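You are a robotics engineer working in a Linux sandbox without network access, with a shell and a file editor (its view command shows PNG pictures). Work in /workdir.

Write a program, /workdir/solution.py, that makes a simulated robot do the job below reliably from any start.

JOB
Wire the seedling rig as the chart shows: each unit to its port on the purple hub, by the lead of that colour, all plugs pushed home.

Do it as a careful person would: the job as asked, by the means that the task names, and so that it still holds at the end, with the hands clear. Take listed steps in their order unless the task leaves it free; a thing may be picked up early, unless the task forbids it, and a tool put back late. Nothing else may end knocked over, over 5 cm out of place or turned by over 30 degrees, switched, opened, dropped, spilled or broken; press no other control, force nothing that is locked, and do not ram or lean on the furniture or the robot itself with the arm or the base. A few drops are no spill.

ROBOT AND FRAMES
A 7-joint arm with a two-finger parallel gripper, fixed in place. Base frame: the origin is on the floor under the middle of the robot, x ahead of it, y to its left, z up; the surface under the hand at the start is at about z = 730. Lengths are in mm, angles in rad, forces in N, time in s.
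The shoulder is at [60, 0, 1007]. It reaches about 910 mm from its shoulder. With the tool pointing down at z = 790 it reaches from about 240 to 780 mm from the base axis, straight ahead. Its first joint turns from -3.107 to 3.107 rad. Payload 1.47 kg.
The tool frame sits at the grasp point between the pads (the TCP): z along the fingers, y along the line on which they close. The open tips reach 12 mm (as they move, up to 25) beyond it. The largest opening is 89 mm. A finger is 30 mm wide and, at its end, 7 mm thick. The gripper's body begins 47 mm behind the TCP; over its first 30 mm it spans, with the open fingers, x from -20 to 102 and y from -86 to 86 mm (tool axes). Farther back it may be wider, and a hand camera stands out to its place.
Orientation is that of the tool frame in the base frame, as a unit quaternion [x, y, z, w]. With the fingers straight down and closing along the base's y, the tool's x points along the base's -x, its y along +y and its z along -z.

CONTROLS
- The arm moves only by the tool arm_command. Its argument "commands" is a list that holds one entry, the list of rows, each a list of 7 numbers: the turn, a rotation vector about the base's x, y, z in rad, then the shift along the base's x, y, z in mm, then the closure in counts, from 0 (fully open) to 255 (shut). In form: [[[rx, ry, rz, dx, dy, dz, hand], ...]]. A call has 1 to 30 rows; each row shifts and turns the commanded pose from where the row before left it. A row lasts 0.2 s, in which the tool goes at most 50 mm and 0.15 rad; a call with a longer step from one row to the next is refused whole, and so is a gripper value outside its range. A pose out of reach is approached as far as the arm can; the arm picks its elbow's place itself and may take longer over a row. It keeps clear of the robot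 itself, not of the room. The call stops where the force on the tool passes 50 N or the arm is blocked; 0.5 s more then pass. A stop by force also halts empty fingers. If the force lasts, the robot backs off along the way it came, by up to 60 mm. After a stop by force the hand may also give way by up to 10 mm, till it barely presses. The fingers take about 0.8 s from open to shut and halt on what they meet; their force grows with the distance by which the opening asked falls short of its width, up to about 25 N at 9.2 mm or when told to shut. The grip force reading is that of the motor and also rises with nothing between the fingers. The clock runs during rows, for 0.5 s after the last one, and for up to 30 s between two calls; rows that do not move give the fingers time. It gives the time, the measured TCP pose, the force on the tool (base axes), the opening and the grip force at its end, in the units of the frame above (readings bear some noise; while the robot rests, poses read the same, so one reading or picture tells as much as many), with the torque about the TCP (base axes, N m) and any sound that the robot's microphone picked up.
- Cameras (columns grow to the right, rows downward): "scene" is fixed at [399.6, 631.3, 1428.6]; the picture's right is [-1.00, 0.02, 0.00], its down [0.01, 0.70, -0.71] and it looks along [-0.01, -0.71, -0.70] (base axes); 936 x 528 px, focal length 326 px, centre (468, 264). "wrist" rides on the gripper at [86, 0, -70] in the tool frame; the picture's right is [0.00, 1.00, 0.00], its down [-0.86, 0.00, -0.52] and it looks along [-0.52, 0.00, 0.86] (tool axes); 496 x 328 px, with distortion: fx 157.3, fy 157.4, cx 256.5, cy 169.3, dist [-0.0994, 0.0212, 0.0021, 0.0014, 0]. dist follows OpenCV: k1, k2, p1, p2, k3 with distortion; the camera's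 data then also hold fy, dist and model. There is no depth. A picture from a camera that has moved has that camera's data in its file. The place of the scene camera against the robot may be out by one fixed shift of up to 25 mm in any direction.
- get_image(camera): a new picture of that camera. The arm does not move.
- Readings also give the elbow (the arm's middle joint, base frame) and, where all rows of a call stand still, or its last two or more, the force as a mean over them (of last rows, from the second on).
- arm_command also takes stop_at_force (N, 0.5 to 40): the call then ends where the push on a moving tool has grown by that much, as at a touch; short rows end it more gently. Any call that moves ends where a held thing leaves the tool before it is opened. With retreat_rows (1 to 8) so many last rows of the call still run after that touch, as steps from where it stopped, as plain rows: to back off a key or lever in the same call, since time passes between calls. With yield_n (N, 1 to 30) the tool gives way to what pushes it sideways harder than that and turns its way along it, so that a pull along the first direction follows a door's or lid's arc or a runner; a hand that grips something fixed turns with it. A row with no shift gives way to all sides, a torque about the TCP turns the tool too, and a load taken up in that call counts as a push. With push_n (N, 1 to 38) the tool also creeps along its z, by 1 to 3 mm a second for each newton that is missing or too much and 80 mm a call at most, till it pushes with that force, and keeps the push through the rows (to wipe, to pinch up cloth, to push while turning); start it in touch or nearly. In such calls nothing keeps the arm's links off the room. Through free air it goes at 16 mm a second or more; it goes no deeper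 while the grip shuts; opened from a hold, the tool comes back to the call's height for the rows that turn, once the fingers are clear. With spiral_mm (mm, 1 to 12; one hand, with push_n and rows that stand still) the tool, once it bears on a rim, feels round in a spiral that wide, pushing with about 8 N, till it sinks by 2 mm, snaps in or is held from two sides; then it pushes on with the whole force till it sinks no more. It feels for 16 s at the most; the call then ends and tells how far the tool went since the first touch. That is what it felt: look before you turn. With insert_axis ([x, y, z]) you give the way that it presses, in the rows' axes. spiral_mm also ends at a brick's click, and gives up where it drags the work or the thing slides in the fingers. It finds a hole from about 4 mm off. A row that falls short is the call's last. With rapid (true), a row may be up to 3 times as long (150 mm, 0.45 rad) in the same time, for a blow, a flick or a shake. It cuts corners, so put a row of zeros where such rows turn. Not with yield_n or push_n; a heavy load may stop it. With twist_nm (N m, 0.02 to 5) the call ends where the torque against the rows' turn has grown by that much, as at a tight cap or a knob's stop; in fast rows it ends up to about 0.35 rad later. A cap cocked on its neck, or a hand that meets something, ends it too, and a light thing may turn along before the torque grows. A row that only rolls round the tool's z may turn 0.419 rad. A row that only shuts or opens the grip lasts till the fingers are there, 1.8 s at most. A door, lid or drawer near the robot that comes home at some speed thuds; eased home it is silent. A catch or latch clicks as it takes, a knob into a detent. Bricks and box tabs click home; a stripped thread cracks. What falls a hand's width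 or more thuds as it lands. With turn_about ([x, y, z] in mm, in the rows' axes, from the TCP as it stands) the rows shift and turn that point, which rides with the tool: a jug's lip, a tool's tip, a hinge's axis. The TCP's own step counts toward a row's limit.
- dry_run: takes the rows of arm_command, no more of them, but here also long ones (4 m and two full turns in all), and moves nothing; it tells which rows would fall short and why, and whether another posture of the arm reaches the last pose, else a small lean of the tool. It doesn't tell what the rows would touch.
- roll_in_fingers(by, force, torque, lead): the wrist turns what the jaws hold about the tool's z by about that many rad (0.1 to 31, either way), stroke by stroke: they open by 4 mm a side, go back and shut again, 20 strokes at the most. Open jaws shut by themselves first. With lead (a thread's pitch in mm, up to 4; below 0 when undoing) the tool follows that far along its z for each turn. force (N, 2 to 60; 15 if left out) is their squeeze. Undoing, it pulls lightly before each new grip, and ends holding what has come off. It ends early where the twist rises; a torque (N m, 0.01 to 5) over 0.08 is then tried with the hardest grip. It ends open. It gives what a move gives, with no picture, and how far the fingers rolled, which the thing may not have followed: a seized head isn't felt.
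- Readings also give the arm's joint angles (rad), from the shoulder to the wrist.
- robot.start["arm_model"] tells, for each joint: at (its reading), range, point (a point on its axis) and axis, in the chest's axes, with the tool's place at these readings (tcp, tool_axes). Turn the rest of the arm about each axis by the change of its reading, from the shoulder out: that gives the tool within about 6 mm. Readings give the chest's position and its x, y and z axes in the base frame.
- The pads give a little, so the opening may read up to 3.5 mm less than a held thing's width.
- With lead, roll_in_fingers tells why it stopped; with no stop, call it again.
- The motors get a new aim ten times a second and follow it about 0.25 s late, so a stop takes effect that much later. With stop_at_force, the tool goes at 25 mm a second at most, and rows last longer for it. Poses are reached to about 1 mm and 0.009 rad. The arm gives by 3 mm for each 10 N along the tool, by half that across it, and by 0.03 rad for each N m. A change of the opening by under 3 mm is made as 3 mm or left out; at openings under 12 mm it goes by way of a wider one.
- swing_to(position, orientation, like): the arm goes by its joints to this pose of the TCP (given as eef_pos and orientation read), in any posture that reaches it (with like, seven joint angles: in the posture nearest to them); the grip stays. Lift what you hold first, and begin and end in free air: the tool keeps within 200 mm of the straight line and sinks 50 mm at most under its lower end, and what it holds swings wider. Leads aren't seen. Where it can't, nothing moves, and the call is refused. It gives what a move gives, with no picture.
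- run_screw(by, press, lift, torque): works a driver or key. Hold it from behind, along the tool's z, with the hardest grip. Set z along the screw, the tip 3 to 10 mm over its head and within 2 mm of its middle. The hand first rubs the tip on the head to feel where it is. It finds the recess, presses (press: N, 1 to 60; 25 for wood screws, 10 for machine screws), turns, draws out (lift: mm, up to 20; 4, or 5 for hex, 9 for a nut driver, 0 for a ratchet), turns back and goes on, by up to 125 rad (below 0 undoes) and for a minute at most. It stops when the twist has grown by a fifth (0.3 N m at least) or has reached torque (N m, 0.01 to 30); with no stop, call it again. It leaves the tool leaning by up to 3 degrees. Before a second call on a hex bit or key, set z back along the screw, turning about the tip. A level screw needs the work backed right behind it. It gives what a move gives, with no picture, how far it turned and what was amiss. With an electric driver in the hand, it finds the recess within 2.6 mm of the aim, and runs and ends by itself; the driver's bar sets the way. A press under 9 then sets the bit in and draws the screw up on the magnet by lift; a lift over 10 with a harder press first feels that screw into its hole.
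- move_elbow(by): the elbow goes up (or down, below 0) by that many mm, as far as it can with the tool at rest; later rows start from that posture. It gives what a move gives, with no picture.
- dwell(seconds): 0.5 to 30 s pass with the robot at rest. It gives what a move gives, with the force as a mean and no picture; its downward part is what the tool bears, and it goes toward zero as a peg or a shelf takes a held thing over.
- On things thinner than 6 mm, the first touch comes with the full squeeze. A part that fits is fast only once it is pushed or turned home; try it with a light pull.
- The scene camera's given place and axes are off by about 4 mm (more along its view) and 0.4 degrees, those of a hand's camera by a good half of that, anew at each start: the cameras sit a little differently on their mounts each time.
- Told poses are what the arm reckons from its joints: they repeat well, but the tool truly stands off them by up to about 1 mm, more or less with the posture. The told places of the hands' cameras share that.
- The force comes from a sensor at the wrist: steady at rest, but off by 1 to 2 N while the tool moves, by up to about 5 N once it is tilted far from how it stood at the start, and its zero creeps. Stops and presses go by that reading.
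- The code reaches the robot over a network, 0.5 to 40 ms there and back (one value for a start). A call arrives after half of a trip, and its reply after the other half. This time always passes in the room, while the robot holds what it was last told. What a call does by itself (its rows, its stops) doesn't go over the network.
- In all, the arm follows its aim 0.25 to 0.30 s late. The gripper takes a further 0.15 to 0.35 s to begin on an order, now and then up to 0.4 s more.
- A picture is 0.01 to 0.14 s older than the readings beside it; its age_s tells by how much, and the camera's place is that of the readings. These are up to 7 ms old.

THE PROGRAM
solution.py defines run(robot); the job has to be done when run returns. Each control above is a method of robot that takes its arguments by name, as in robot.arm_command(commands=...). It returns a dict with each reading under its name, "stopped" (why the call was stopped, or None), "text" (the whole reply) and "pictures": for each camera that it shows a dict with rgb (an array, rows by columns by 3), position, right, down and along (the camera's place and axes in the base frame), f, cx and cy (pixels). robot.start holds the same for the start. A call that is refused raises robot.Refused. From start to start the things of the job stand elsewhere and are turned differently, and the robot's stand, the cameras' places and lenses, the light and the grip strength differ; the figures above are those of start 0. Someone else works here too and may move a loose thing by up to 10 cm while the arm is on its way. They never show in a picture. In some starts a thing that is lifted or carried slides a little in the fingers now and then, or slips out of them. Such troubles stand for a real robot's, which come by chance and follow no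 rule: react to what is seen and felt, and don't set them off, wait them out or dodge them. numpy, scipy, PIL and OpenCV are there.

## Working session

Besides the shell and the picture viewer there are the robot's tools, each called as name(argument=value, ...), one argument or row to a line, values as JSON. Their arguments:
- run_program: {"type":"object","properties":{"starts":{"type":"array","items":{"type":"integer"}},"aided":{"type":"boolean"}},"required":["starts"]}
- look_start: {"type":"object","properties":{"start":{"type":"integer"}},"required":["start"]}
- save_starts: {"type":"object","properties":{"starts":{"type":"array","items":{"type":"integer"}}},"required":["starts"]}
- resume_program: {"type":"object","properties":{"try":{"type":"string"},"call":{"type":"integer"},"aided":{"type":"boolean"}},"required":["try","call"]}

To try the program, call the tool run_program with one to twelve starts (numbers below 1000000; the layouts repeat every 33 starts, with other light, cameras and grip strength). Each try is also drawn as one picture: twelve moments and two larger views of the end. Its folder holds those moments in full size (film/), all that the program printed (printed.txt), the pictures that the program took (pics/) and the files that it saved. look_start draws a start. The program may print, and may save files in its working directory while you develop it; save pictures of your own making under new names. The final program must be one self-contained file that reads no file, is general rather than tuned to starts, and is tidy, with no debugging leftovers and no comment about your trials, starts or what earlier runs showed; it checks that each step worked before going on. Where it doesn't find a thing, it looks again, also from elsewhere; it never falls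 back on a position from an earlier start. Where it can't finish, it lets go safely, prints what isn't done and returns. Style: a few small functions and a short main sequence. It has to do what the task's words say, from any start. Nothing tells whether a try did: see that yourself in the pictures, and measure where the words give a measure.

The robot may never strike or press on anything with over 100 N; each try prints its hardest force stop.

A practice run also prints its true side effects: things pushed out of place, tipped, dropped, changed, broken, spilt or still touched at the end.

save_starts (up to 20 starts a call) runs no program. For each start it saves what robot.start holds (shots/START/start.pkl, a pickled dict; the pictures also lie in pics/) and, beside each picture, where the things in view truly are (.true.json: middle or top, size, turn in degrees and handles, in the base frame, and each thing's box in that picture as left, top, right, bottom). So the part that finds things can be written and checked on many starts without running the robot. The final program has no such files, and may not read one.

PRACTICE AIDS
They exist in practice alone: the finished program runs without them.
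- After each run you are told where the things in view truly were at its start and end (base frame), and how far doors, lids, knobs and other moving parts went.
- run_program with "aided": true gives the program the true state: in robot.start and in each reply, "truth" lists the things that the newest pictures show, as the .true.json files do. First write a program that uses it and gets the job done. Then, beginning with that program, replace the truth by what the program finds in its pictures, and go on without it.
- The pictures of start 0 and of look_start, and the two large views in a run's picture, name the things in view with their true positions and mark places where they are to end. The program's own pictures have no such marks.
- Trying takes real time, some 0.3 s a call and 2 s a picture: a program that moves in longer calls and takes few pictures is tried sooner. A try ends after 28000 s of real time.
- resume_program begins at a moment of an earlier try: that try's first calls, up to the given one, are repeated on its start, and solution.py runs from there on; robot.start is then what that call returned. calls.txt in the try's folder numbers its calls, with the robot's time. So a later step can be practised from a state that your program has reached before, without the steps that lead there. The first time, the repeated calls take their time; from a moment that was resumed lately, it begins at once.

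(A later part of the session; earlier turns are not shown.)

```bash
cd /workdir && cat src/60_work.py
```

```text
def let_go(arm, by=30.0):
    """Open the fingers, draw them back along themselves and rise."""
    arm.open_to(OPEN)
    back = arm.pose - [*by * arm.axes[:, 2], 0, 0]
    arm.go(back, aloft(back), stride=20)


def come_down(arm, pick):
    """Lower the nearly shut fingers till they touch. Returns how far above the pick that is."""
    arm.open_to(NARROW)
    arm.go(raised(pick, 15))
    arm.settle(raised(pick, 15))
    arm.rows([(np.zeros(3), -by * UP) for by in [3] * 3 + [1] * 10], stop_at_force=3)
    note("touch", np.round(arm.place - pick[:3], 2).tolist())  # DEV
    return arm.place[2] - pick[2]


def holds_plug(arm):
    return arm.closure == 255 and abs(arm.width - 2 * RADIUS) < 1.5


def take(arm, colour, plan):
    """Take a lying plug as planned: a last look from close by, then feel for the bench and shut the fingers."""
    travel(arm, aloft(plan.pick), plan.posture)
    arm.go(raised(plan.pick, 50))
    plug = Sight(arm, arm.look()).fit(colour, plan.plug.place)
    note("close", fmt(plug), truth_near(arm, colour, plug.place))  # DEV
    if plug.score < 0.6 or abs(wrap(plug.heading - plan.plug.heading)) > 0.3:
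        raise Trouble("the plug doesn't lie where it did")
    pick = taking(plug, plan.pick[4])
    high = come_down(arm, pick)
    if high > (1.2 if pick[4] in LEANS else 6):
        raise Trouble("something lies under the fingers")
    arm.shift([*(pick[:3] - arm.place)[:2], 1.5 if high < 1.2 else 0.0])
    arm.open_to(0)
    if not holds_plug(arm):
        raise Trouble("the fingers did not shut on the plug alone")


def take_cord(arm, plan):
    travel(arm, aloft(plan.pick), plan.posture)
    come_down(arm, plan.pick)
    arm.open_to(0)
    note("cord", arm.width)  # DEV
    if not 0.5 < arm.width < 5 * CORD:
        raise Trouble("the fingers did not shut on the cord alone")


def carry(arm, *poses):
    """Move with a plug or, guarding against a snag, with a cord in the fingers."""
    width, guard = arm.width, {} if holds_plug(arm) else {"stop_at_force": 9}
    if not arm.go(*poses, stride=25, **guard) or arm.width < width / 2:
        raise Trouble("the lead was lost or caught on the way")


def way_on(arm, stages):
    """The way from where the arm stands through the first of some stages, such that the others can follow; or None."""
    for margin in (0.1, 0.01):
        found = find_way(arm.chain, arm.posture[None], np.ones(1), arm.pose, stages, margin)
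        if found:
            return found[1][0]
    return None


def carry_through(arm, stages):
    """Carry the held plug through some stages, each planned anew. Stops short of the last pose and returns it."""
    for i in range(len(stages)):
        way = way_on(arm, stages[i:])
        if not way:
            raise Trouble("the arm can't bring the plug there")
        if len(way) > 20: note("hang", np.round(way[2], 2).tolist())  # DEV
        carry(arm, *(way if i + 1 < len(stages) else way[:-1]))
    return way[-1]


def put_back(arm, y):
    """Bring the held plug over the strip, and down till it touches."""
    def ways(pose):
        for x, lean, heading in itertools.product((STRIP, STRIP + 30), (0.0, pose[4]), (pose[3], np.pi / 2, -np.pi / 2)):
            over = np.array([x, y, 170, heading, lean])
            yield [raised(pose, 20), aloft(pose), over, raised(over, -80), raised(over, -150)]
    try:
        carry_through(arm, [ways])
    except Trouble:
        arm.go(raised(arm.pose, 20), aloft(np.r_[STRIP + 20, arm.pose[1:]]), stride=20)
    arm.go(raised(arm.pose, 12 - lowest(arm.pose)), stride=5, stop_at_force=3)


def tap(arm, spot):
    """Bring the pin over a spot and down till it touches. Returns how far below the spot it then is."""
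    off = spot - arm.tip
    arm.rows([(np.zeros(3), max(off[2] + 2, 0) * UP), (np.zeros(3), off * (1, 1, 0))])
    arm.shift((spot[2] - 6 - arm.tip[2]) * UP, max(int(arm.tip[2] - spot[2]) + 6, 1), stop_at_force=3)
    note("tap", np.round(arm.tip - spot, 2).tolist())  # DEV
    if arm.width < RADIUS:
        raise Trouble("the plug slipped out of the fingers")
    return spot[2] - arm.tip[2]


def giving(arm, load):
    """The level shift that gives way to a load, and makes up for the arm's sag under a push."""
    return np.append(np.clip(0.2 * load[:2] - 0.15 * arm.outward, -0.8, 0.8), 0)


def push(arm, zero, force, floor):
    """Push down in small steps, giving way sideways, up to a force, a height or the snap.
    Tells whether the plug snapped in freely."""
    before = arm.tip[2]
    for _ in range(45):
        load = arm.force - zero
        note("push", np.round(arm.pose, 2).tolist(), np.round(load, 1).tolist(), "left", round(arm.tip[2] - floor, 1))  # DEV
        if arm.snapped or load[2] > force or arm.tip[2] < floor:
            break
        before = arm.tip[2]
        arm.shift(giving(arm, load) - (1.3 if np.linalg.norm(load[:2]) < 2 else 0.5) * UP)
    if arm.snapped: note("snap", round(before - arm.tip[2], 1), round(load[2], 1))  # DEV
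    return arm.snapped and (before - arm.tip[2] > JUMP or load[2] < EASY)


def relax(arm, zero):
    """Give way to the load on the hand."""
    for _ in range(4):
        load = arm.force - zero
        if np.linalg.norm(load) > 2:
            arm.shift(load * (0.2, 0.2, 0.35))


def sweep(arm, spot, reach):
    """Lift the pin out of a hole and push it outward to all sides, just above the deck, to clear cords away."""
    bounds = (-reach, -14, 0), (min(30, 103 - spot[0]), 14, 0)
    for quarter in range(4):
        petal = [np.clip(reach * toward((quarter + share) * np.pi / 2), *bounds) for share in (0, 0.5, 1)]
        way = spot + np.array([arm.tip - spot, arm.tip * (1, 1, 0) - spot * (1, 1, 0), (0, 0, 0), *petal, (0, 0, 0)])
        way[1:, 2] += 0.8
        done = arm.rows([(np.zeros(3), step) for step in np.diff(way, axis=0)], stop_at_force=3.5)
        note("sweep", reach, np.round(arm.tip - spot, 1).tolist(), not done)  # DEV


def sink(arm, zero, socket, depth):
    """Lean on the pin, rocking the plug if it sticks short of the catch. Tells whether it is in the hole."""
    push(arm, zero, 6, DECK - depth - 2)
    if arm.tip[2] > DECK - 1.8:
        return False
    push(arm, zero, 8.5, DECK - depth - 2)
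    arm.pin = (np.append(socket[:2], arm.tip[2]) - arm.place) @ arm.axes
    for angle in ROCKS:
        if arm.snapped or arm.tip[2] < DECK - depth + CATCH:
            break
        spin = angle * toward(arm.pose[3] + np.pi / 2)
        arm.rows([(spin, np.cross(spin, arm.place - arm.tip) + giving(arm, arm.force - zero))])
        note("rock", round(np.degrees(angle), 1))  # DEV
        push(arm, zero, 6, DECK - depth - 2)
    return True


def insert(arm, socket, home, depth, reach):
    """Feel for the deck and the hole, sweep round that if there is a reach, and push.
    Tells whether the plug snapped in freely."""
    ahead, aside = toward(home[3]), toward(home[3] + np.pi / 2)
    hover = raised(home, depth + 7) + [*6.5 * aside, 0, 0]
    carry(arm, hover)
    arm.settle(hover)
    arm.rest(3)
    arm.look(); note("hover", len(LOG) - 1, np.round(home[3:], 2).tolist(), truth_held(arm, home, depth))  # DEV
    arm.pin, arm.snapped = (socket - depth * UP - home[:3]) @ axes_of(home), False
    zero, deck = arm.force, max(tap(arm, socket + side * 6.5 * aside) for side in (1, -1))
    note("deck", round(deck, 1))  # DEV
    if abs(deck) > 5:
        raise Trouble("the plug sits wrong in the fingers, or something lies on the socket")
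    arm.pin += deck * UP @ arm.axes
    for spot in (socket + a * ahead + b * aside for a, b in TAPS):
        if tap(arm, spot) > 0.7:
            if reach:
                sweep(arm, spot, reach)
                reach = 0
                tap(arm, spot)
            if sink(arm, zero, socket, depth):
                free = push(arm, zero, 20, DECK - depth - 2)
                relax(arm, zero)
                return free
            relax(arm, zero)
    raise Trouble("the pin did not find the hole")


def regrip(arm, name):
    """Take a new hold of a plug whose pin is in a socket."""
    aside = toward(arm.pose[3] + np.pi / 2)
    arm.open_to(NARROW)
    off = gripping(name, *arm.pose[3:])[:3] - arm.place
    arm.shift(off - (off @ aside) * aside, 3)
    arm.open_to(0)
    note("regrip", arm.width)  # DEV
    if arm.width < RADIUS:
        raise Gone("the plug did not stay in the socket")


def draw_out(arm):
    """Pull the held plug out of its socket. Its pop is no mishap."""
    pops = arm.pops
    drawn = arm.rows([(np.zeros(3), by * UP) for by in [1.5] * 8 + [4] * 2])
    arm.pops = pops
    if not drawn or not holds_plug(arm):
        arm.open_to(OPEN)
        raise Trouble("the fingers slid off the plug")


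def plug_in(arm, name, home, depth, others):
    """Push the held plug home from above its socket, and let go. Tells whether it snapped in freely.
    One that goes in stiffly is drawn out again. The cord that was under it is swept aside, and
    every other time the plug's own is lifted and laid anew."""
    for attempt, reach in enumerate(SWEEPS):
        if attempt:
            home = raised(arm.pose, -3)
            draw_out(arm)
            homes = [pose for pose in swivelled(name, home) if has_room(pose, others)] + [home]
            anew = [lifting(name, 250), entering(name, homes)]
            if attempt % 2 == 0 and way_on(arm, anew):
                note("anew")  # DEV
                home = carry_through(arm, anew)
        free = insert(arm, SOCKETS[name], home, depth, reach)
        if not free:
            regrip(arm, name)
        if not arm.snapped:
            zero = arm.force
            free = push(arm, zero, 20, arm.tip[2] - CATCH)
            relax(arm, zero)
        if free:
            break
    let_go(arm)
    return free


def hover_over(arm, name, stages, visit=0):
    """Bring the upright hand over a plug that stands in a socket, so that it can go on through the
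    stages for a pose. Each visit begins with another heading."""
    for heading in np.roll((0.0, 0.8, -0.8, 1.5, -1.5, 0.4, -0.4, 2.4, -2.4, np.pi), -(visit % 5)):
        home = gripping(name, heading, 0.0)
        plan = plan_from(arm, None, home, stages(home))
        if plan:
            travel(arm, aloft(home), plan.posture)
            arm.go(raised(home, 45))
            arm.settle(raised(home, 45))
            return plan
    raise Trouble("the hand can't get at the socket")


def press_home(arm, name):
    """Press on a plug that stands in a socket, with the fingertips behind its body. Tells whether it snapped in freely."""
    hover_over(arm, name, lambda home: [])
    for out in (8, 13):
        over = pose_with(TIP * UP, SOCKETS[name] + (BODY + out) * UP, arm.pose[3], 0.0)
        arm.go(over, stop_at_force=12)
        arm.settle(over)
        arm.rest(3)
        zero, arm.pin, arm.snapped = arm.force, TIP * UP, False
        arm.open_to(0)
        note("press", name, arm.width, np.round(arm.force - zero, 1).tolist())  # DEV
        if arm.width < 2:
            raise Gone("no plug stands in the socket")
        if arm.width < 2 * RADIUS - 1.5:
            break
        arm.open_to(OPEN)
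    free = push(arm, zero, 30, DECK + BODY - 4)
    relax(arm, zero)
    let_go(arm)
    return free


class Job:
    """Which lead stands in which socket, which of those were not heard to snap in, and where loose
    plugs were last seen or tried."""

    TOUR = [(-80, 300), (-80, -300), (-90, 0), (60, 320), (60, -320), (-100, 160), (-100, -160), (-60, 470), (-60, -450)]

    def __init__(self, arm):
        self.arm, self.seated, self.unsure, self.visits = arm, {}, set(), dict.fromkeys(SOCKETS, 0)
        self.hints, self.tried = {colour: [] for colour in PIN}, []

    def survey(self):
        for spot in self.TOUR[:2]:
            sight = Sight(self.arm, look_at(self.arm, spot, 270, (0, 0.4, -0.4)))
            for colour in PIN:
                self.hints[colour] += [plug.place for plug in sight.plugs(colour, np.array([*spot, 0]), 250, PLAIN)[:2]]

    def end_of(self, colour):
        """The socket that holds a plug of a lead, or None."""
        return next((name for name, lead in self.seated.items() if lead == colour), None)

    def forget(self, name):
        self.seated.pop(name, None)
        self.unsure.discard(name)

    def tries(self, plug, within=8):
        return sum(np.linalg.norm(plug.place - place) < within for place in self.tried)

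    def sights(self, spots):
        """A sight of each spot that the camera gets to and hasn't just been at."""
        seen = []
        for spot in (np.array([*spot[:2], 0.0]) for spot in spots):
            if all(np.linalg.norm(spot - other) > 70 for other in seen):
                seen.append(spot)
                try:
                    yield spot, Sight(self.arm, look_at(self.arm, spot, 250, (0, 0.5, -0.5)))
                except Trouble:
                    continue

    def search(self, colour):
        """A sight and the loose plugs of a lead in it. Doubtful ones will do if no plain one is found."""
        anchor, found = SOCKETS.get(self.end_of(colour)), []
        for spot, sight in self.sights(self.hints[colour] + self.TOUR[:None if anchor is None else 3]):
            plugs = [plug for plug in sight.plugs(colour, spot, 200, DOUBTFUL)
                     if anchor is None or not sight.behind(plug.place, anchor)][:2 if anchor is None else 1]
            note("search", colour, len(LOG) - 1, np.round(spot[:2]).tolist(), [fmt(plug) for plug in plugs], truth_all(self.arm, colour))  # DEV
            if plugs and plugs[0].score > PLAIN:
                found = [(sight, [plug for plug in plugs if plug.score > PLAIN])]
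                break
            if plugs and self.tries(plugs[0]) < 2:
                found.append((sight, plugs))
        if not found:
            raise Lost("no loose plug was found")
        sight, plugs = max(found, key=lambda entry: entry[1][0].score)
        self.hints[colour] = [plug.place for plug in plugs]
        return sight, plugs

    def landing(self, colour, name):
        """Where on the strip to lay the loose end of a lead whose other end goes to a socket."""
        others = [place for lead, places in self.hints.items() if lead != colour for place in places] + self.tried
        spots = [np.array([STRIP, (SOCKETS[name][1] if name in PORTS else 0) + side * 260, RADIUS]) for side in (-1, 1)]
        return min(spots, key=lambda spot: abs(spot[1]) / 150 + sum(np.linalg.norm(spot - place) < 75 for place in others))

    def connect(self, colour, name, stages, back):
        """Carry the held plug into a socket. If that fails, it is put back on the strip at a given y."""
        arm = self.arm
        try:
            home = carry_through(arm, stages)
            self.seated[name] = colour
            self.unsure.add(name)
            free = plug_in(arm, name, home, PIN[colour], self.seated.keys() - {name})
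            if free or not arm.snapped and press_home(arm, name):
                self.unsure.remove(name)
        except Gone:
            self.forget(name)
            raise
        except Trouble:
            if holds_plug(arm):
                self.forget(name)
                self.hints[colour] = [np.array([STRIP, back, RADIUS])]
                put_back(arm, back)
            raise
        if list(self.seated.values()).count(colour) == 2:
            self.hints[colour] = []

    def lay_down(self, colour, plan):
        """Carry what is held to the end of a plan, and leave it there."""
        down = carry_through(self.arm, plan.stages)
        note("to", np.round(down, 1).tolist())  # DEV
        self.arm.go(down, stride=2, stop_at_force=3)
        self.hints[colour] = [down[:3]]
        let_go(self.arm, 10)

    def advance(self, colour, name, may_shift):
        """Plug in a loose plug of a lead, or else shift it to a better place."""
        arm, (sight, plugs), anchor = self.arm, self.search(colour), SOCKETS.get(self.end_of(colour))
        mess = lambda plug: sight.mess(plug.place, plug.heading, range(-22, 10, 3), (-17, -13, -9, 9, 13, 17))
        plugs.sort(key=lambda plug: self.tries(plug) + mess(plug))
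        landing = self.landing(colour, name) if anchor is None else None
        for plug in plugs:
            plan = self.tries(plug) == 0 and plan_plugging(arm, plug, name, self.seated, landing)
            if plan:
                note("PLAN", colour, name, fmt(plug), "lean", round(np.degrees(plan.pick[4])), "mess", round(mess(plug), 2), "land", 0 if landing is None else landing[1])  # DEV
                self.tried.append(plug.place)
                take(arm, colour, plan)
                self.hints[colour] = [landing if anchor is None else plug.place]
                return self.connect(colour, name, plan.stages, SOCKETS[name][1] if anchor is None else plug.place[1])
        for plug in (plug for plug in plugs if may_shift and self.tries(plug) < 2):
            goals = free_places(arm, sight, plug, anchor)
            good = (goal for goal in goals[:12] if plan_plugging(arm, goal, name, self.seated, landing))
            plan = plan_shifting(arm, plug, list(itertools.islice(good, 3)) + goals, self.seated)
            if plan:
                note("SHIFT", colour, name, fmt(plug), "lean", round(np.degrees(plan.pick[4])), "mess", round(mess(plug), 2))  # DEV
                self.tried.append(plug.place)
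                take(arm, colour, plan)
                return self.lay_down(colour, plan)
        raise Lost("no plug can be taken")

    def spread(self, colour):
        """Lift a loose lead by its cord and lay it out along the strip, so that its plugs come to lie apart."""
        arm = self.arm
        for spot, sight in self.sights(self.hints[colour] + self.TOUR):
            for cord in sight.cords(colour, spot, 200)[:16]:
                side = np.copysign(1, cord.place[1])
                goals = [Plug(np.array([STRIP, -230 * side, RADIUS]), way * np.pi / 2, 1.0) for way in (-side, side)]
                hoist = hoisting((STRIP, 170 * side))
                plan = not self.tries(cord, 40) and plan_shifting(arm, cord, goals, self.seated, [hoist])
                if plan:
                    note("DRAG", colour, len(LOG) - 1, fmt(cord))  # DEV
                    self.tried.append(cord.place)
                    take_cord(arm, plan)
                    self.lay_down(colour, plan)
                    self.hints[colour] = [np.array([STRIP, 0, RADIUS])]
                    return
        raise Lost("no part of the lead can be taken")

    def replug(self, name):
        """Draw a plug out and plug it in again. If the other end is loose, that is laid on the strip in between."""
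        arm, colour = self.arm, self.seated[name]
        landing, loose = self.landing(colour, name), list(self.seated.values()).count(colour) == 1
        self.tried.append(landing)
        self.visits[name] += 1
        note("DRAW OUT", colour, name, landing[1], loose)  # DEV
        lift = hoisting(landing) if loose else lifting(name, 250)
        plan = hover_over(arm, name, lambda home: [lift, entering(name, [home])], self.visits[name] - 1)
        arm.go(plan.pick, stride=8, stop_at_force=8)
        higher = arm.place[2] - plan.pick[2]
        note("higher", round(higher, 1))  # DEV
        if higher > 10:
            raise Trouble("something is in the way of the hand")
        arm.open_to(0)
        if arm.width < 2 * RADIUS - 1.5:
            self.forget(name)
        if not holds_plug(arm):
            raise Trouble("the fingers did not shut on the plug alone")
        self.unsure.add(name)
        self.hints[colour] = [landing] if loose else []
        draw_out(arm)
        self.connect(colour, name, [lift, entering(name, [raised(plan.pick, higher)])], SOCKETS[name][1])

    def mend(self):
        """After a pop, press on the plugs till the one that came out is found."""
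        arm = self.arm
        for name in reversed(list(self.seated)):
            if arm.pops > 0:
                note("MEND", name)  # DEV
                try:
                    if not press_home(arm, name) and arm.snapped:
                        self.unsure.add(name)
                    arm.pops -= arm.snapped
                except Gone:
                    self.forget(name)
                    arm.pops -= 1
                except Trouble:
                    self.unsure.add(name)
                let_go(arm, 0)
        arm.pops = 0

    def step(self, colour, name, idle):
        """Do one thing toward having a lead's plug home in a socket."""
        if name in self.seated:
            return self.replug(name)
        try:
            self.advance(colour, name, idle % 4 < 3)
        except Lost:
            note("LOST", colour)  # DEV
            self.replug(self.end_of(colour)) if self.end_of(colour) else self.spread(colour)

    def wire(self, colour, unit, port):
        """Try for a while to plug in both ends of a lead."""
        idle, self.tried, again = 0, [], [name for name in (port, unit) if name in self.unsure]
        for _ in range(10):
            to_do, done = [name for name in (port, unit) if name not in self.seated], len(self.seated)
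            if not to_do and not again:
                return
            try:
                self.step(colour, to_do[0] if to_do else again.pop(), idle)
            except Lost:
                return
            except Trouble as trouble:
                note("TROUBLE", colour, trouble)  # DEV
                let_go(self.arm, 10)
            idle = 0 if len(self.seated) > done else idle + 1
            self.mend()


def run(robot):
    arm = Arm(robot)
    job = Job(arm)
    arm.open_to(OPEN)
    try:
        find_rig(arm)
        measure_rig(arm)
        job.survey()
        for colour, unit, port in 4 * CHART:
            if all(name in job.seated and name not in job.unsure for name in (port, unit)): continue  # DEV
            job.wire(colour, unit, port)
            look_at(arm, (20, 0), 280, (0, .3, -.3)); note("OVERVIEW", colour, len(LOG) - 1)  # DEV
        look_at(arm, (0, 0), 400)
    except Trouble as trouble:
        print("Stopped:", trouble)
    missing = [name for name in SOCKETS if name not in job.seated or name in job.unsure]
    print("Not home: " + ", ".join(missing) if missing else "All twelve plugs are home.")
```

```bash
cd /workdir && cat src/30_rig.py src/40_see.py src/50_plan.py src/dev.py b.sh
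```

```text
class View:
    """A picture and its camera. The mount is a turn and a shift of the camera, in its own axes."""

    def __init__(self, picture, origin, frame, mount):
        self.picture, self.rgb = picture, np.asarray(picture["rgb"], np.float32)
        axes = frame.T @ np.column_stack([picture[name] for name in ("right", "down", "along")])
        self.place = (np.array(picture["position"]) - origin) @ frame + axes @ mount[3:]
        self.axes = axes @ turn(mount[:3])

    def project(self, points):
        """The column and the row at which each point shows."""
        lens, seen = self.picture, (points - self.place) @ self.axes
        depth = np.maximum(seen[..., 2], 1e-3)
        x, y = np.clip(seen[..., 0] / depth, -9, 9), np.clip(seen[..., 1] / depth, -9, 9)
        k1, k2, p1, p2, k3 = lens.get("dist", np.zeros(5))
        r = x * x + y * y
        scale = 1 + r * (k1 + r * (k2 + r * k3))
        return (lens["cx"] + lens["f"] * (x * scale + 2 * p1 * x * y + p2 * (r + 2 * x * x)),
                lens["cy"] + lens.get("fy", lens["f"]) * (y * scale + 2 * p2 * x * y + p1 * (r + 2 * y * y)))

    def sample(self, image, points):
        """What an image of this view holds at a two-way table of points."""
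        columns, rows = self.project(points)
        return cv2.remap(image, columns.astype(np.float32), rows.astype(np.float32), cv2.INTER_LINEAR)


def grid(centre, half_x, half_y, pitch):
    x, y = (pitch * np.arange(-int(half / pitch), int(half / pitch) + 1) for half in (half_x, half_y))
    return np.stack(np.broadcast_arrays(x[:, None], y[None], 0.0), -1) + centre


def shades(rgb):
    """Red over green, blue over green and lightness, as logarithms."""
    red, green, blue = np.moveaxis(np.log(rgb + 8), -1, 0)
    return np.stack([red - green, blue - green, (red + green + blue) / 3], -1)


def evenly(mask):
    return (mask / mask.sum()).astype(np.float32)


def spot_rig(picture):
    """The (score, origin, yaw) of the best match for the purple hub with its ports and the units behind."""
    view, points = View(picture, BENCH_Z * UP, np.eye(3), np.zeros(6)), grid([400, 100, DECK], 500, 700, 4)
    red, green, blue = np.moveaxis(np.log(view.sample(view.rgb, points) + 12), -1, 0)
    purple = np.clip((np.minimum(blue - green, 2 * (red - green)) - 0.05) / 0.2, 0, 1)
    light = (red + green + blue) / 3
    light = np.clip((light - cv2.GaussianBlur(light, (0, 0), 5)) / 0.4, -1, 1)
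    best = (0.0, None, None)
    for yaw in np.radians(np.arange(-90, 120, 2)):
        x, y, _ = np.moveaxis(grid([0, 0, 0], 220, 220, 4) @ turn(yaw * UP), -1, 0)
        to_port = np.hypot(x, np.min([np.abs(y - port[1]) for port in PORTS.values()], 0))
        units = (np.abs(x - 97) < 30) & (np.min([np.abs(y - unit[1]) for unit in UNITS.values()], 0) < 22)
        hub, inner, outer = ((np.abs(x + 9) < 27 + rim) & (np.abs(y) < 140 + rim) for rim in (0, 14, 32))
        hub, ports = hub & (to_port > 15), evenly(to_port < 11)
        score = (cv2.filter2D(purple, -1, evenly(hub) - evenly(outer & ~inner) - ports / 2)
                 + cv2.filter2D(light, -1, (ports - evenly(hub & (x > -12)) + evenly(units)) / 2))
        if score.max() > best[0]:
            best = (score.max(), points.reshape(-1, 3)[score.argmax()] + (BENCH_Z - DECK) * UP, yaw)
    return best


def find_rig(arm):
    """Put the arm's frame roughly on the rig: a match counts once a look from above it agrees."""
    score, origin, yaw = max(map(spot_rig, arm.robot.start["pictures"].values()), key=lambda match: match[0])
    for bearing in (0.4, 1.0, -0.3, 0.7, 0.1, 1.4):
        if score < 0.6:
            origin, yaw = BENCH_Z * UP + 450 * toward(bearing), bearing
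        arm.set_frame(origin, yaw)
        score, origin, yaw = spot_rig(look_at(arm, (-60, 0), 350, (0, 0.5, -0.5)).picture)
        if score > 0.6 and np.linalg.norm(origin - arm.origin) < 30:
            arm.set_frame(origin, yaw)
            return
    raise Trouble("the rig was not found")


def spot_holes(view, radius):
    """Each socket whose dark hole shows within a radius of its place, with the hole's pixel."""
    for socket in SOCKETS.values():
        points = grid(socket, radius + 12, radius + 12, 0.4)
        grey = np.log(view.sample(view.rgb, points).mean(2) + 8)
        dark = cv2.GaussianBlur(grey, (0, 0), 1.5 / 0.4)
        ring = np.min([np.roll(dark, (int(15 * np.cos(a)), int(15 * np.sin(a))), (0, 1))
                       for a in np.arange(8) * np.pi / 4], 0)
        depth = np.where(np.linalg.norm(points - socket, axis=2) < radius, ring - dark, 0)
        if depth.max() > 0.12:
            weight = np.maximum(depth - 0.6 * depth.max(), 0)
            yield socket, np.array(view.project(np.tensordot(weight, points, 2) / weight.sum()))


def measure_rig(arm):
    """Fit the rig's place and the hand camera's mount to the sockets, seen from all sides."""
    pictures = []
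    for y, heading in ((0, 0.0), (90, 1.3), (90, 2.6), (-90, -1.3), (-90, -2.6)):
        try:
            pictures.append(look_at(arm, (45, y), 240, heading + np.array([0, -0.3, 0.3])).picture)
        except Trouble:
            continue
    origin, yaw = arm.origin, arm.chain.yaw

    def views(fit):
        return [View(picture, origin + fit[:3], turn((yaw + fit[3]) * UP), fit[4:]) for picture in pictures]

    def misses(fit, holes):
        return np.concatenate([np.array(view.project(socket)) - pixel
                               for view, found in zip(views(fit), holes) for socket, pixel in found])

    fit, spread = np.zeros(10), np.array([30, 30, 0.5, 0.1, 0.01, 0.01, 0.01, 4, 4, 4])
    for radius in (12, 12, 5, 3):
        holes = [list(spot_holes(view, radius)) for view in views(fit)]
        if sum(map(len, holes)) < 12:
            raise Trouble("too few sockets show")
        fit = least_squares(lambda f: np.r_[misses(f, holes) / 0.3, f / spread], fit, loss="soft_l1", x_scale=spread).x
    note("calib", len(pictures), sum(map(len, holes)), np.round(fit, 4).tolist(), np.percentile(np.abs(misses(fit, holes)), [50, 90]).round(2))  # DEV
    if np.median(np.abs(misses(fit, holes))) > 0.6:
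        raise Trouble("the sockets don't fit the rig")
    bench = views(fit)[0].sample(pictures[0]["rgb"], grid([-90, 0, 0], 25, 250, 4))
    arm.mount, arm.tint = fit[4:], np.median(shades(np.float32(bench[bench.any(2)])), 0)
    arm.set_frame(origin + fit[:3], yaw + fit[3])


class Sight:
    """A picture of the hand camera, read for leads."""

    def __init__(self, arm, view):
        self.view, self.hand = view, (arm.place, arm.axes, arm.width)
        seen = shades(view.rgb) - arm.tint
        around = cv2.medianBlur(np.uint8(np.clip(128 + 50 * seen, 0, 255)), 23) / 50 - 128 / 50
        self.clutter = np.float32(np.clip(np.linalg.norm((seen - around) * (1, 1, 0.6), axis=2) / 0.12 - 1, 0, 1))
        self.vivid = {name: np.clip((seen[..., :2] @ hue / np.dot(hue, hue) - floor) / (1 - floor), 0, 1.1)
                      for name, (*hue, floor) in HUES.items()}
        self.vivid["green"] *= self.vivid["blue"] < 0.2
        grey = 0.4 * self.vivid.pop("grey")
        self.maps = dict(self.vivid, white=grey + 1.8 * seen[..., 2], black=grey - 0.8 * seen[..., 2])

    def shows(self, points):
        """Which points lie in the picture and not behind the hand."""
        place, axes, width = self.hand
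        eye, rays = (self.view.place - place) @ axes, (points - self.view.place) @ axes
        shows = self.view.sample(np.ones_like(self.view.rgb[..., 0]), points) > 0.99
        for x in (HALF_PAD + 2, 0, -HALF_PAD):
            _, y, z = np.moveaxis(eye + rays * ((x - eye[0]) / np.minimum(rays[..., :1], -1e-3)), -1, 0)
            off = np.abs(y) - width / 2
            shows &= ~((z < TIP + 3) & (off > -2) & (off < 16 + 0.75 * (TIP - z)) | (z < -38) & (np.abs(y) < 90))
        return shows

    def behind(self, place, socket):
        """Whether a place shows behind a plug that stands in a socket."""
        ray, eye = place - self.view.place, self.view.place
        return any(np.linalg.norm(eye + ray * (z - eye[2]) / ray[2] - (*socket[:2], z)) < 14 for z in (45, 55, 65))

    def mess(self, place, heading, ahead, aside):
        """How much (0 to 1) of some strips of bench about a place is covered, or can't be seen."""
        points = np.array([[place + a * toward(heading) + b * toward(heading + np.pi / 2) for a in ahead] for b in aside])
        points[..., 2] -= 3
        return np.where(self.shows(points), self.view.sample(self.clutter, points), 0.1).mean()

    def read(self, colour, points):
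        """How much the points look like a lead (1 above the bench), and which of them tell."""
        others = np.max([image for name, image in self.vivid.items() if name != colour], 0)
        seen, other = (self.view.sample(np.float32(image), points) for image in (self.maps[colour], others))
        return seen, self.shows(points) & (other < (0.2 if colour in ("white", "black") else 0.3 + seen))

    def match(self, colour, places, ways, bare=False):
        """How well (up to 1) a plug, or a bare cord, fits with its middle at each place and pointing along each way."""
        ahead, aside, _ = grid([-6, 0, 0], 27, 12, 1.5).reshape(-1, 3).T
        half = np.interp(ahead, (-BODY / 2 - RELIEF, -BODY / 2 - 1, -BODY / 2 + 1), (2.2, 4.2, RADIUS))
        inside = CORD - np.abs(aside) if bare else np.minimum(half - np.abs(aside), BODY / 2 - ahead)
        shape = np.clip(0.5 + inside / 2.5, 0, 1)
        across = np.cross(ways, places - self.view.place)
        across /= np.linalg.norm(across, axis=1)[:, None]
        points = places[:, None] + ahead[:, None] * ways[:, None] + aside[:, None] * across[:, None]
        seen, tells = self.read(colour, points)
        weight = tells * np.where((ahead > BODY / 2 + 1) & (np.abs(aside) < 3.5), 0.1, 1.0) + 1e-6
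        weight /= weight.sum(1, keepdims=True)
        seen, model = (part - (weight * part).sum(1, keepdims=True) for part in (seen, shape))
        both, own = (weight * seen * model).sum(1), (weight * model * model).sum(1) + 1e-6
        likeness = both / np.sqrt(own * ((weight * seen * seen).sum(1) + 1e-6))
        body = (np.abs(ahead) < BODY / 2 + 3) & (np.abs(aside) < RADIUS)
        return likeness * np.clip(both / own / 0.6, 0, 1) * np.clip(tells[:, body].mean(1) / 0.8, 0, 1)

    def best_of(self, colour, place, step, headings):
        trials = list(itertools.product(grid(place, step, step, step).reshape(-1, 3), headings))
        scores = self.match(colour, np.array([spot for spot, _ in trials]), np.array([toward(h) for _, h in trials]))
        return Plug(*trials[scores.argmax()], scores.max())

    def fit(self, colour, place):
        """The lying plug that fits best near a place."""
        rough, fits = self.best_of(colour, place, 3.0, np.arange(20) * np.pi / 10), []
        for plug in (rough, rough._replace(heading=rough.heading + np.pi)):
            for step in (3.0, 3.0, 1.5, 1.5, 0.8, 0.4):
                plug = self.best_of(colour, plug.place, step, wrap(plug.heading + step * np.array([0, -0.05, 0.05])))
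            fits.append(plug)
        plug = max(fits, key=lambda plug: plug.score)
        spine = plug.place + np.linspace(-30, 20, 11)[None, :, None] * toward(plug.heading)
        return plug._replace(score=plug.score * (0.5 + 0.5 * self.shows(spine).mean()))

    def peaks(self, colour, centre, reach, width):
        """Where within reach of a centre something of a lead's colour and about a width lies, plainest first."""
        points = grid(centre, reach + 20, reach + 20, 2)
        points[..., 2] = ground(points) + width / 2
        seen, tells = self.read(colour, points)
        blur = lambda image, by: cv2.GaussianBlur(np.float32(image), (0, 0), by * width / 12)
        bump = blur(seen * tells, 2.2) / (blur(tells, 2.2) + 0.02) - blur(seen * tells, 7) / (blur(tells, 7) + 0.02)
        x, y, _ = np.moveaxis(points, -1, 0)
        bump *= tells & (x > -200) & (x < 155) & (np.abs(y - 20) < 580) & (np.hypot(x - centre[0], y - centre[1]) < reach)
        peaks = (bump == cv2.dilate(bump, np.ones((7, 7)))) & (bump > 0.15) & (ground(points, 10) < DECK)
        return points[peaks][np.argsort(-bump[peaks])]

    def plugs(self, colour, centre, reach, least):
        """The plugs of a lead that lie within reach of a centre and have at least some score, best first."""
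        found, peaks = [], self.peaks(colour, centre, reach, 2 * RADIUS)[:10]
        for plug in sorted((self.fit(colour, place) for place in peaks), key=lambda plug: -plug.score):
            if plug.score > least and all(np.linalg.norm(plug.place - other.place) > 11 for other in found):
                found.append(plug)
        return found

    def cords(self, colour, centre, reach):
        """Stretches of a lead's cord that lie by themselves, each as a plug that would lie on it, best first."""
        found, headings = [], np.arange(24) * np.pi / 12
        for place in self.peaks(colour, centre, reach, 2 * CORD)[:60]:
            scores = self.match(colour, np.tile(place, (24, 1)), np.array([toward(h) for h in headings]), True)
            place, heading = place + (RADIUS - CORD) * UP, headings[scores.argmax()]
            score = scores.max() - self.mess(place, heading, range(-15, 16, 3), (-16, -9, 9, 16))
            if scores.max() > 0.55 and score > 0.3:
                found += [Plug(place, wrap(heading + by), score) for by in (0, np.pi)]
        return sorted(found, key=lambda cord: -cord.score)
# A move is planned in stages. A stage is a function that gives, for the pose before it, the ways
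# through it, best first. A way is a list of poses. The posture is the one above the pick.
Plan = namedtuple("Plan", "plug posture pick stages")


def hold_point(lean):
    """The middle of the line along which the pads hold a plug that was taken from the bench."""
    ahead, _, up = axes_of([0, 0, 0, 0, lean])
    corner, above = np.array([-np.copysign(HALF_PAD, lean), 0, TIP]), RADIUS - 1.3
    return corner + above * up + above / np.tan(2 * lean) * ahead


def taking(plug, lean):
    """The pose in which the fingers are about a lying plug."""
    behind = BEHIND if lean in LEANS else 0.0
    return pose_with(hold_point(lean), plug.place - behind * toward(plug.heading), plug.heading, lean)


def seating(name, heading, lean):
    """The pose in which a plug that was taken with a lean is home in a socket."""
    front = hold_point(lean) + (BEHIND + BODY / 2) * axes_of([0, 0, 0, 0, lean])[0]
    return pose_with(front, SOCKETS[name], heading, lean - np.pi / 2)


def gripping(name, heading, lean):
    """The pose in which the fingers are well about a plug that stands in a socket, and clear of the deck."""
    corner = SOCKETS[name] - HALF_PAD * toward(heading) + (8 - 2 * HALF_PAD * np.sin(lean)) * UP
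    return pose_with(np.array([-HALF_PAD, 0, TIP]), corner, heading, lean)


def swivelled(name, home):
    """The poses that a turn about the plug makes of one in which it is home in a socket. The other side comes first."""
    point, side = (SOCKETS[name] - home[:3]) @ axes_of(home), np.copysign(1, np.sin(home[3]))
    return [pose_with(point, SOCKETS[name], home[3] + side * by, home[4]) for by in (1.2, 0.8, 0.4, -0.5)]


def has_room(pose, seated):
    """Whether the hand is clear of the rig, and of the plugs that stand in some of its sockets."""
    axes = axes_of(pose)
    for name, height in itertools.product(seated, (5, 20, BODY + RELIEF)):
        x, y, z = (SOCKETS[name] + height * UP - pose[:3]) @ axes
        wide = np.interp(z, (-150, -55, -25, 5, TIP), (45, 65, 26, 25, 19))
        if z < TIP + 8 and abs(x) < np.interp(z, (-80, -15), (45, 23)) and abs(y) < wide + 7:
            return False
        if np.linalg.norm([x - 96, y, z + 80]) < 35:
            return False
    return headroom(pose[:3] + HAND @ axes.T, 4).min() > 8


def fits(pick, seated):
    """Whether the fingers get down to where a plug lies."""
    return has_room(pick, seated) and headroom(pick[:3] + FINGERS @ axes_of(pick).T, 3).min() > -1


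def hoisting(landing, skews=(1.5,)):
    """The stage that lifts a whole lead clear of the others, lets it hang till it is at rest behind
    the hand, and trails its loose end to a place on the strip."""
    def ways(pose):
        side, y = np.sign(landing[1]), landing[1]
        turns = [wrap(np.pi + sign * skew - pose[3]) + laps * np.pi for skew in skews for sign in (-1, 1) for laps in (-2, 0, 2)]
        options = itertools.product(sorted(turns, key=abs)[:4 * len(skews)], (0.0, 0.6), (0.0, 0.5, -0.6))
        for by, share, lean in sorted(options, key=lambda option: np.abs(option) @ (0.4, 2, 1)):
            x, heading = STRIP + 50 * np.cos(pose[3] + by), pose[3] + by
            hang = np.array([x, y + side * 80, HANG, heading, lean])
            top = np.r_[pose[:2] + share * (hang - pose)[:2], HANG, pose[3] + by / 2, lean]
            yield [raised(pose, 15), top, *[hang] * 20, np.array([x, y + side * 20, HANG - 110, heading, lean]),
                   np.array([x, y - side * 240, HANG - 210, heading, lean])]
    return ways


def lifting(name, height=135.0):
    """The stage that lifts a plug whose cord is fast. It starts toward the socket, so that the cord gets slack."""
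    def ways(pose):
        for lean in (pose[4], 0.0):
            high = aloft(np.r_[pose[:4], lean], height)
            high[:2] += 0.35 * ((-90, SOCKETS[name][1]) - pose[:2])
            yield [raised(pose, 15), high]
    return ways


def lane(name):
    """The y in front of the rig from which a cord is brought to a socket."""
    y = SOCKETS[name][1]
    return y if name in PORTS else np.clip(1.7 * y, -230, 230) * (abs(y) > 50)


def entering(name, homes):
    """The stage that ends with the plug home in a socket. The cord is laid to the side that it leaves the hand by."""
    def ways(pose):
        for home in sorted(homes, key=lambda home: abs(wrap(home[3] - pose[3])) > 2):
            aside = np.array([0, -25 * np.sign(np.sin(home[3])), 0, 0, 0])
            for front, lean in ((-90, 0.0), (-90, home[4]), (-10, 0.0)):
                yield [aloft(np.array([front, lane(name), 0, home[3], lean])) + aside, aloft(home) + aside,
                       raised(home, 55) + aside / 2, home]
    return ways


def placing(goals, lean):
    """The stage that ends with the plug lying at one of some goals. The hand stays low unless the rig is near."""
    def ways(pose):
        for goal in goals:
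            down = taking(goal, lean)
            near = ground(np.linspace(pose[:3], down[:3], 12), 90).max() == DECK
            up, back = (aloft(end, 135 if near else 40) for end in (pose, down - [*50 * toward(goal.heading), 0, 0]))
            yield [raised(pose, 15), up, back, raised(down, 14), down]
    return ways


def find_way(chain, postures, ease, pose, stages, margin=0.1):
    """The number of the best of some postures to go through the stages, and its way through each; or None."""
    if not stages:
        return strain(postures, ease).argmin(), []
    tries = 0
    for way in stages[0](pose):
        after, left = chain.follow(postures, [pose, *way])
        left = np.minimum(left, ease)
        alive = np.flatnonzero(left > margin)
        if len(alive):
            found, tries = find_way(chain, after[alive], left[alive], way[-1], stages[1:], margin), tries + 1
            if found:
                return alive[found[0]], [way, *found[1]]
            if tries == 12:
                break
    return None


def plan_from(arm, plug, pick, stages):
    """The plan to come down to a pick and go on through some stages, or None."""
    starts = arm.chain.postures(aloft(pick), arm.posture)
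    found = find_way(arm.chain, starts, np.ones(len(starts)), aloft(pick), [lambda _: [[pick]], *stages])
    return found and Plan(plug, starts[found[0]], pick, stages)


def plan_plugging(arm, plug, name, seated, landing):
    """How to take a plug where it lies and bring it into a socket, or None. The first plug of a lead
    comes with a landing for the other. The hand is skewed so that the cord need not pass the pin."""
    start, y = (lifting(name), lane(name)) if landing is None else (hoisting(landing, (1.5, 0.8)), landing[1])
    skews = np.copysign(1, y - SOCKETS[name][1]) * np.array([0.55, 0.3, 0.85, 1.2, -0.3, -0.55, -0.85, -1.2])
    for lean in LEANS if name in PORTS else LEANS[:3]:
        pick = taking(plug, lean)
        if fits(pick, seated):
            homes = [seating(name, np.pi + skew, lean) for skew in skews]
            homes = [home for home in homes if has_room(home, seated) and len(arm.chain.postures(home, arm.posture))]
            plan = homes and plan_from(arm, plug, pick, [start, entering(name, homes)])
            if plan:
                return plan
    return None


def free_places(arm, sight, plug, anchor):
    """Places on the strip to lay a plug, best first. It is to point about away from where its cord comes from."""
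    places = []
    for x, y in itertools.product((STRIP - 25, STRIP, STRIP + 25), range(-390, 400, 30)):
        place = np.array([x, y, RADIUS])
        trail = (place - (plug.place if anchor is None else anchor))[:2]
        moved, span = np.linalg.norm(place - plug.place), np.linalg.norm(trail)
        if moved > 50 and (anchor is None or 250 < span < 315):
            heading, reach = np.arctan2(trail[1], trail[0]), np.linalg.norm((place - arm.chain.shoulder)[:2])
            cost = (20 * sight.mess(place, heading, range(-40, 40, 4), range(-30, 31, 4))
                    + moved / 300 + max(reach - 400, 0) / 80 + abs(x - STRIP) / 60)
            places += [(cost + abs(by) / 2, Plug(place, wrap(heading + by), 1.0)) for by in (0, -0.7, 0.7, -1.4, 1.4)]
    return [place for _, place in sorted(places, key=lambda entry: entry[0])][:40]


def plan_shifting(arm, plug, goals, seated, stages=()):
    """How to take a plug or a cord with a nearly upright hand and, after some stages, lay it at a goal; or None."""
    for lean in (0.3, -0.3, -0.7, 0.7):
        pick = taking(plug, lean)
        plan = fits(pick, seated) and plan_from(arm, plug, pick, [*stages, placing(goals, lean)])
        if plan:
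            return plan
    return None
import pickle, time, traceback
LOG = []
T0 = time.time()
def note(*a):
    with open("log.txt", "a") as f:
        print(*a, file=f)
def fmt(p):
    return f"({p.place[0]:.1f},{p.place[1]:.1f},{p.place[2]:.0f} h{p.heading:.2f} s{p.score:.2f})"
class Spy:
    def __init__(s, robot):
        s.r = robot; s.start = robot.start; s.Refused = robot.Refused; s.n = 0; s.truth = robot.start.get("truth"); s.last = robot.start
    def __getattr__(s, name):
        def call(**k):
            s.n += 1
            if time.time() - T0 > 3600: raise RuntimeError("dev time cap")
            try:
                r = getattr(s.r, name)(**k)
            except s.Refused as e:
                note(f"  #{s.n} {name} REFUSED", e); raise
            s.truth = r.get("truth", s.truth)
            if name == "get_image":
                LOG.append(dict(n=s.n, cam=k["camera"], pic=r["pictures"][k["camera"]], truth=r.get("truth"), state={a: b for a, b in s.last.items() if a not in ("pictures", "truth")}))
                note(f"  #{s.n} pic {k['camera']} {len(LOG)-1}", r.get("heard", ""))
            elif name != "dry_run":
                s.last = r
                opts = {a: b for a, b in k.items() if a not in ("commands", "position", "orientation", "like")}
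                note(f"  #{s.n} {name[:5]}", len(k["commands"][0]) if "commands" in k else "", opts or "", "t", r["clock"], "real", round(time.time() - T0), r["eef_pos"], "F", r.get("mean force", r["ft_force"]), "w", r["grip_width"], "q", [round(v, 2) for v in r["joint angles"]], r.get("heard", ""), (r["stopped"] or "")[:110])
                if r.get("heard") or (r["stopped"] and "stop_at_force" not in k): note(f"EVENT #{s.n}", r.get("heard", ""), (r["stopped"] or "")[:160])
            return r
        return call
def truth_near(arm, colour, place):
    out = []
    for t in arm.robot.truth or []:
        if t["name"].endswith((colour or "") + " plug"):
            c = (np.array(t["centre"]) - arm.origin) @ arm.frame
            out.append((np.linalg.norm(c - place), f"true({c[0]:.1f},{c[1]:.1f},{c[2]:.1f} h{wrap(np.radians(t.get('yaw', 0) + 90) - arm.chain.yaw):.2f} tilt{t.get('tilt')})"))
    return min(out)[1] if out and min(out)[0] < 70 else ""
def plugs_of(arm, colour=""):
    return [(t["name"].split()[0], (np.array(t["centre"]) - arm.origin) @ arm.frame, wrap(np.radians(t.get('yaw', 0) + 90) - arm.chain.yaw), t.get("tilt", 0))
            for t in arm.robot.truth or [] if t["name"].endswith(colour + " plug")]
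def truth_all(arm, colour):
    return " ".join(f"T({c[0]:.0f},{c[1]:.0f},{c[2]:.0f} t{t})" for _, c, h, t in plugs_of(arm, colour) if t > 10 or c[2] > 56)
def truth_high(arm):
    return " ".join(f"{n}({c[0]:.0f},{c[1]:.0f},{c[2]:.0f} t{t})" for n, c, h, t in plugs_of(arm) if c[2] > 12 and (t > 10 or c[2] > 58 or c[2] < 45))
def truth_held(arm, home, depth):
    name = min(SOCKETS, key=lambda n: np.linalg.norm(SOCKETS[n][:2] - home[:2]))
    want = SOCKETS[name] + (arm.place - home[:3]) + ((BODY + RELIEF + depth) / 2 - depth) * UP
    for n, c, h, t in plugs_of(arm):
        if np.linalg.norm(c - want) < 20:
            e = c - want
            return f"err(a{e @ toward(home[3]):.1f} b{e @ toward(home[3] + np.pi / 2):.1f} z{e[2]:.1f} tilt{t} dir{wrap(h - home[3]):.1f})"
    return ""
ARMS = []
_init = Arm.__init__
def _new(self, robot):
    _init(self, robot); ARMS.append(self)
Arm.__init__ = _new
_run = run
def run(robot):
    spy = Spy(robot)
    try:
        _run(spy)
    except Exception:
        note(traceback.format_exc()); print("EXC")
    arm = ARMS[0]
    pickle.dump(dict(log=LOG, origin=arm.origin, frame=arm.frame, mount=arm.mount, tint=arm.tint), open("data.pkl", "wb"))
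#!/bin/bash
cd /workdir; python - <<'P'
import glob
parts=[open(f).read().strip('\n') for f in sorted(glob.glob('src/[0-9]*.py'))]
open('solution.py','w').write('\n\n\n'.join(parts+[open('src/dev.py').read()]))
final='\n'.join(l for l in '\n\n\n'.join(parts).split('\n') if not l.endswith('# DEV'))+'\n'
open('final.py','w').write(final)
P
python -m py_compile solution.py final.py; python -m pyflakes final.py 2>/dev/null; wc -l final.py
```

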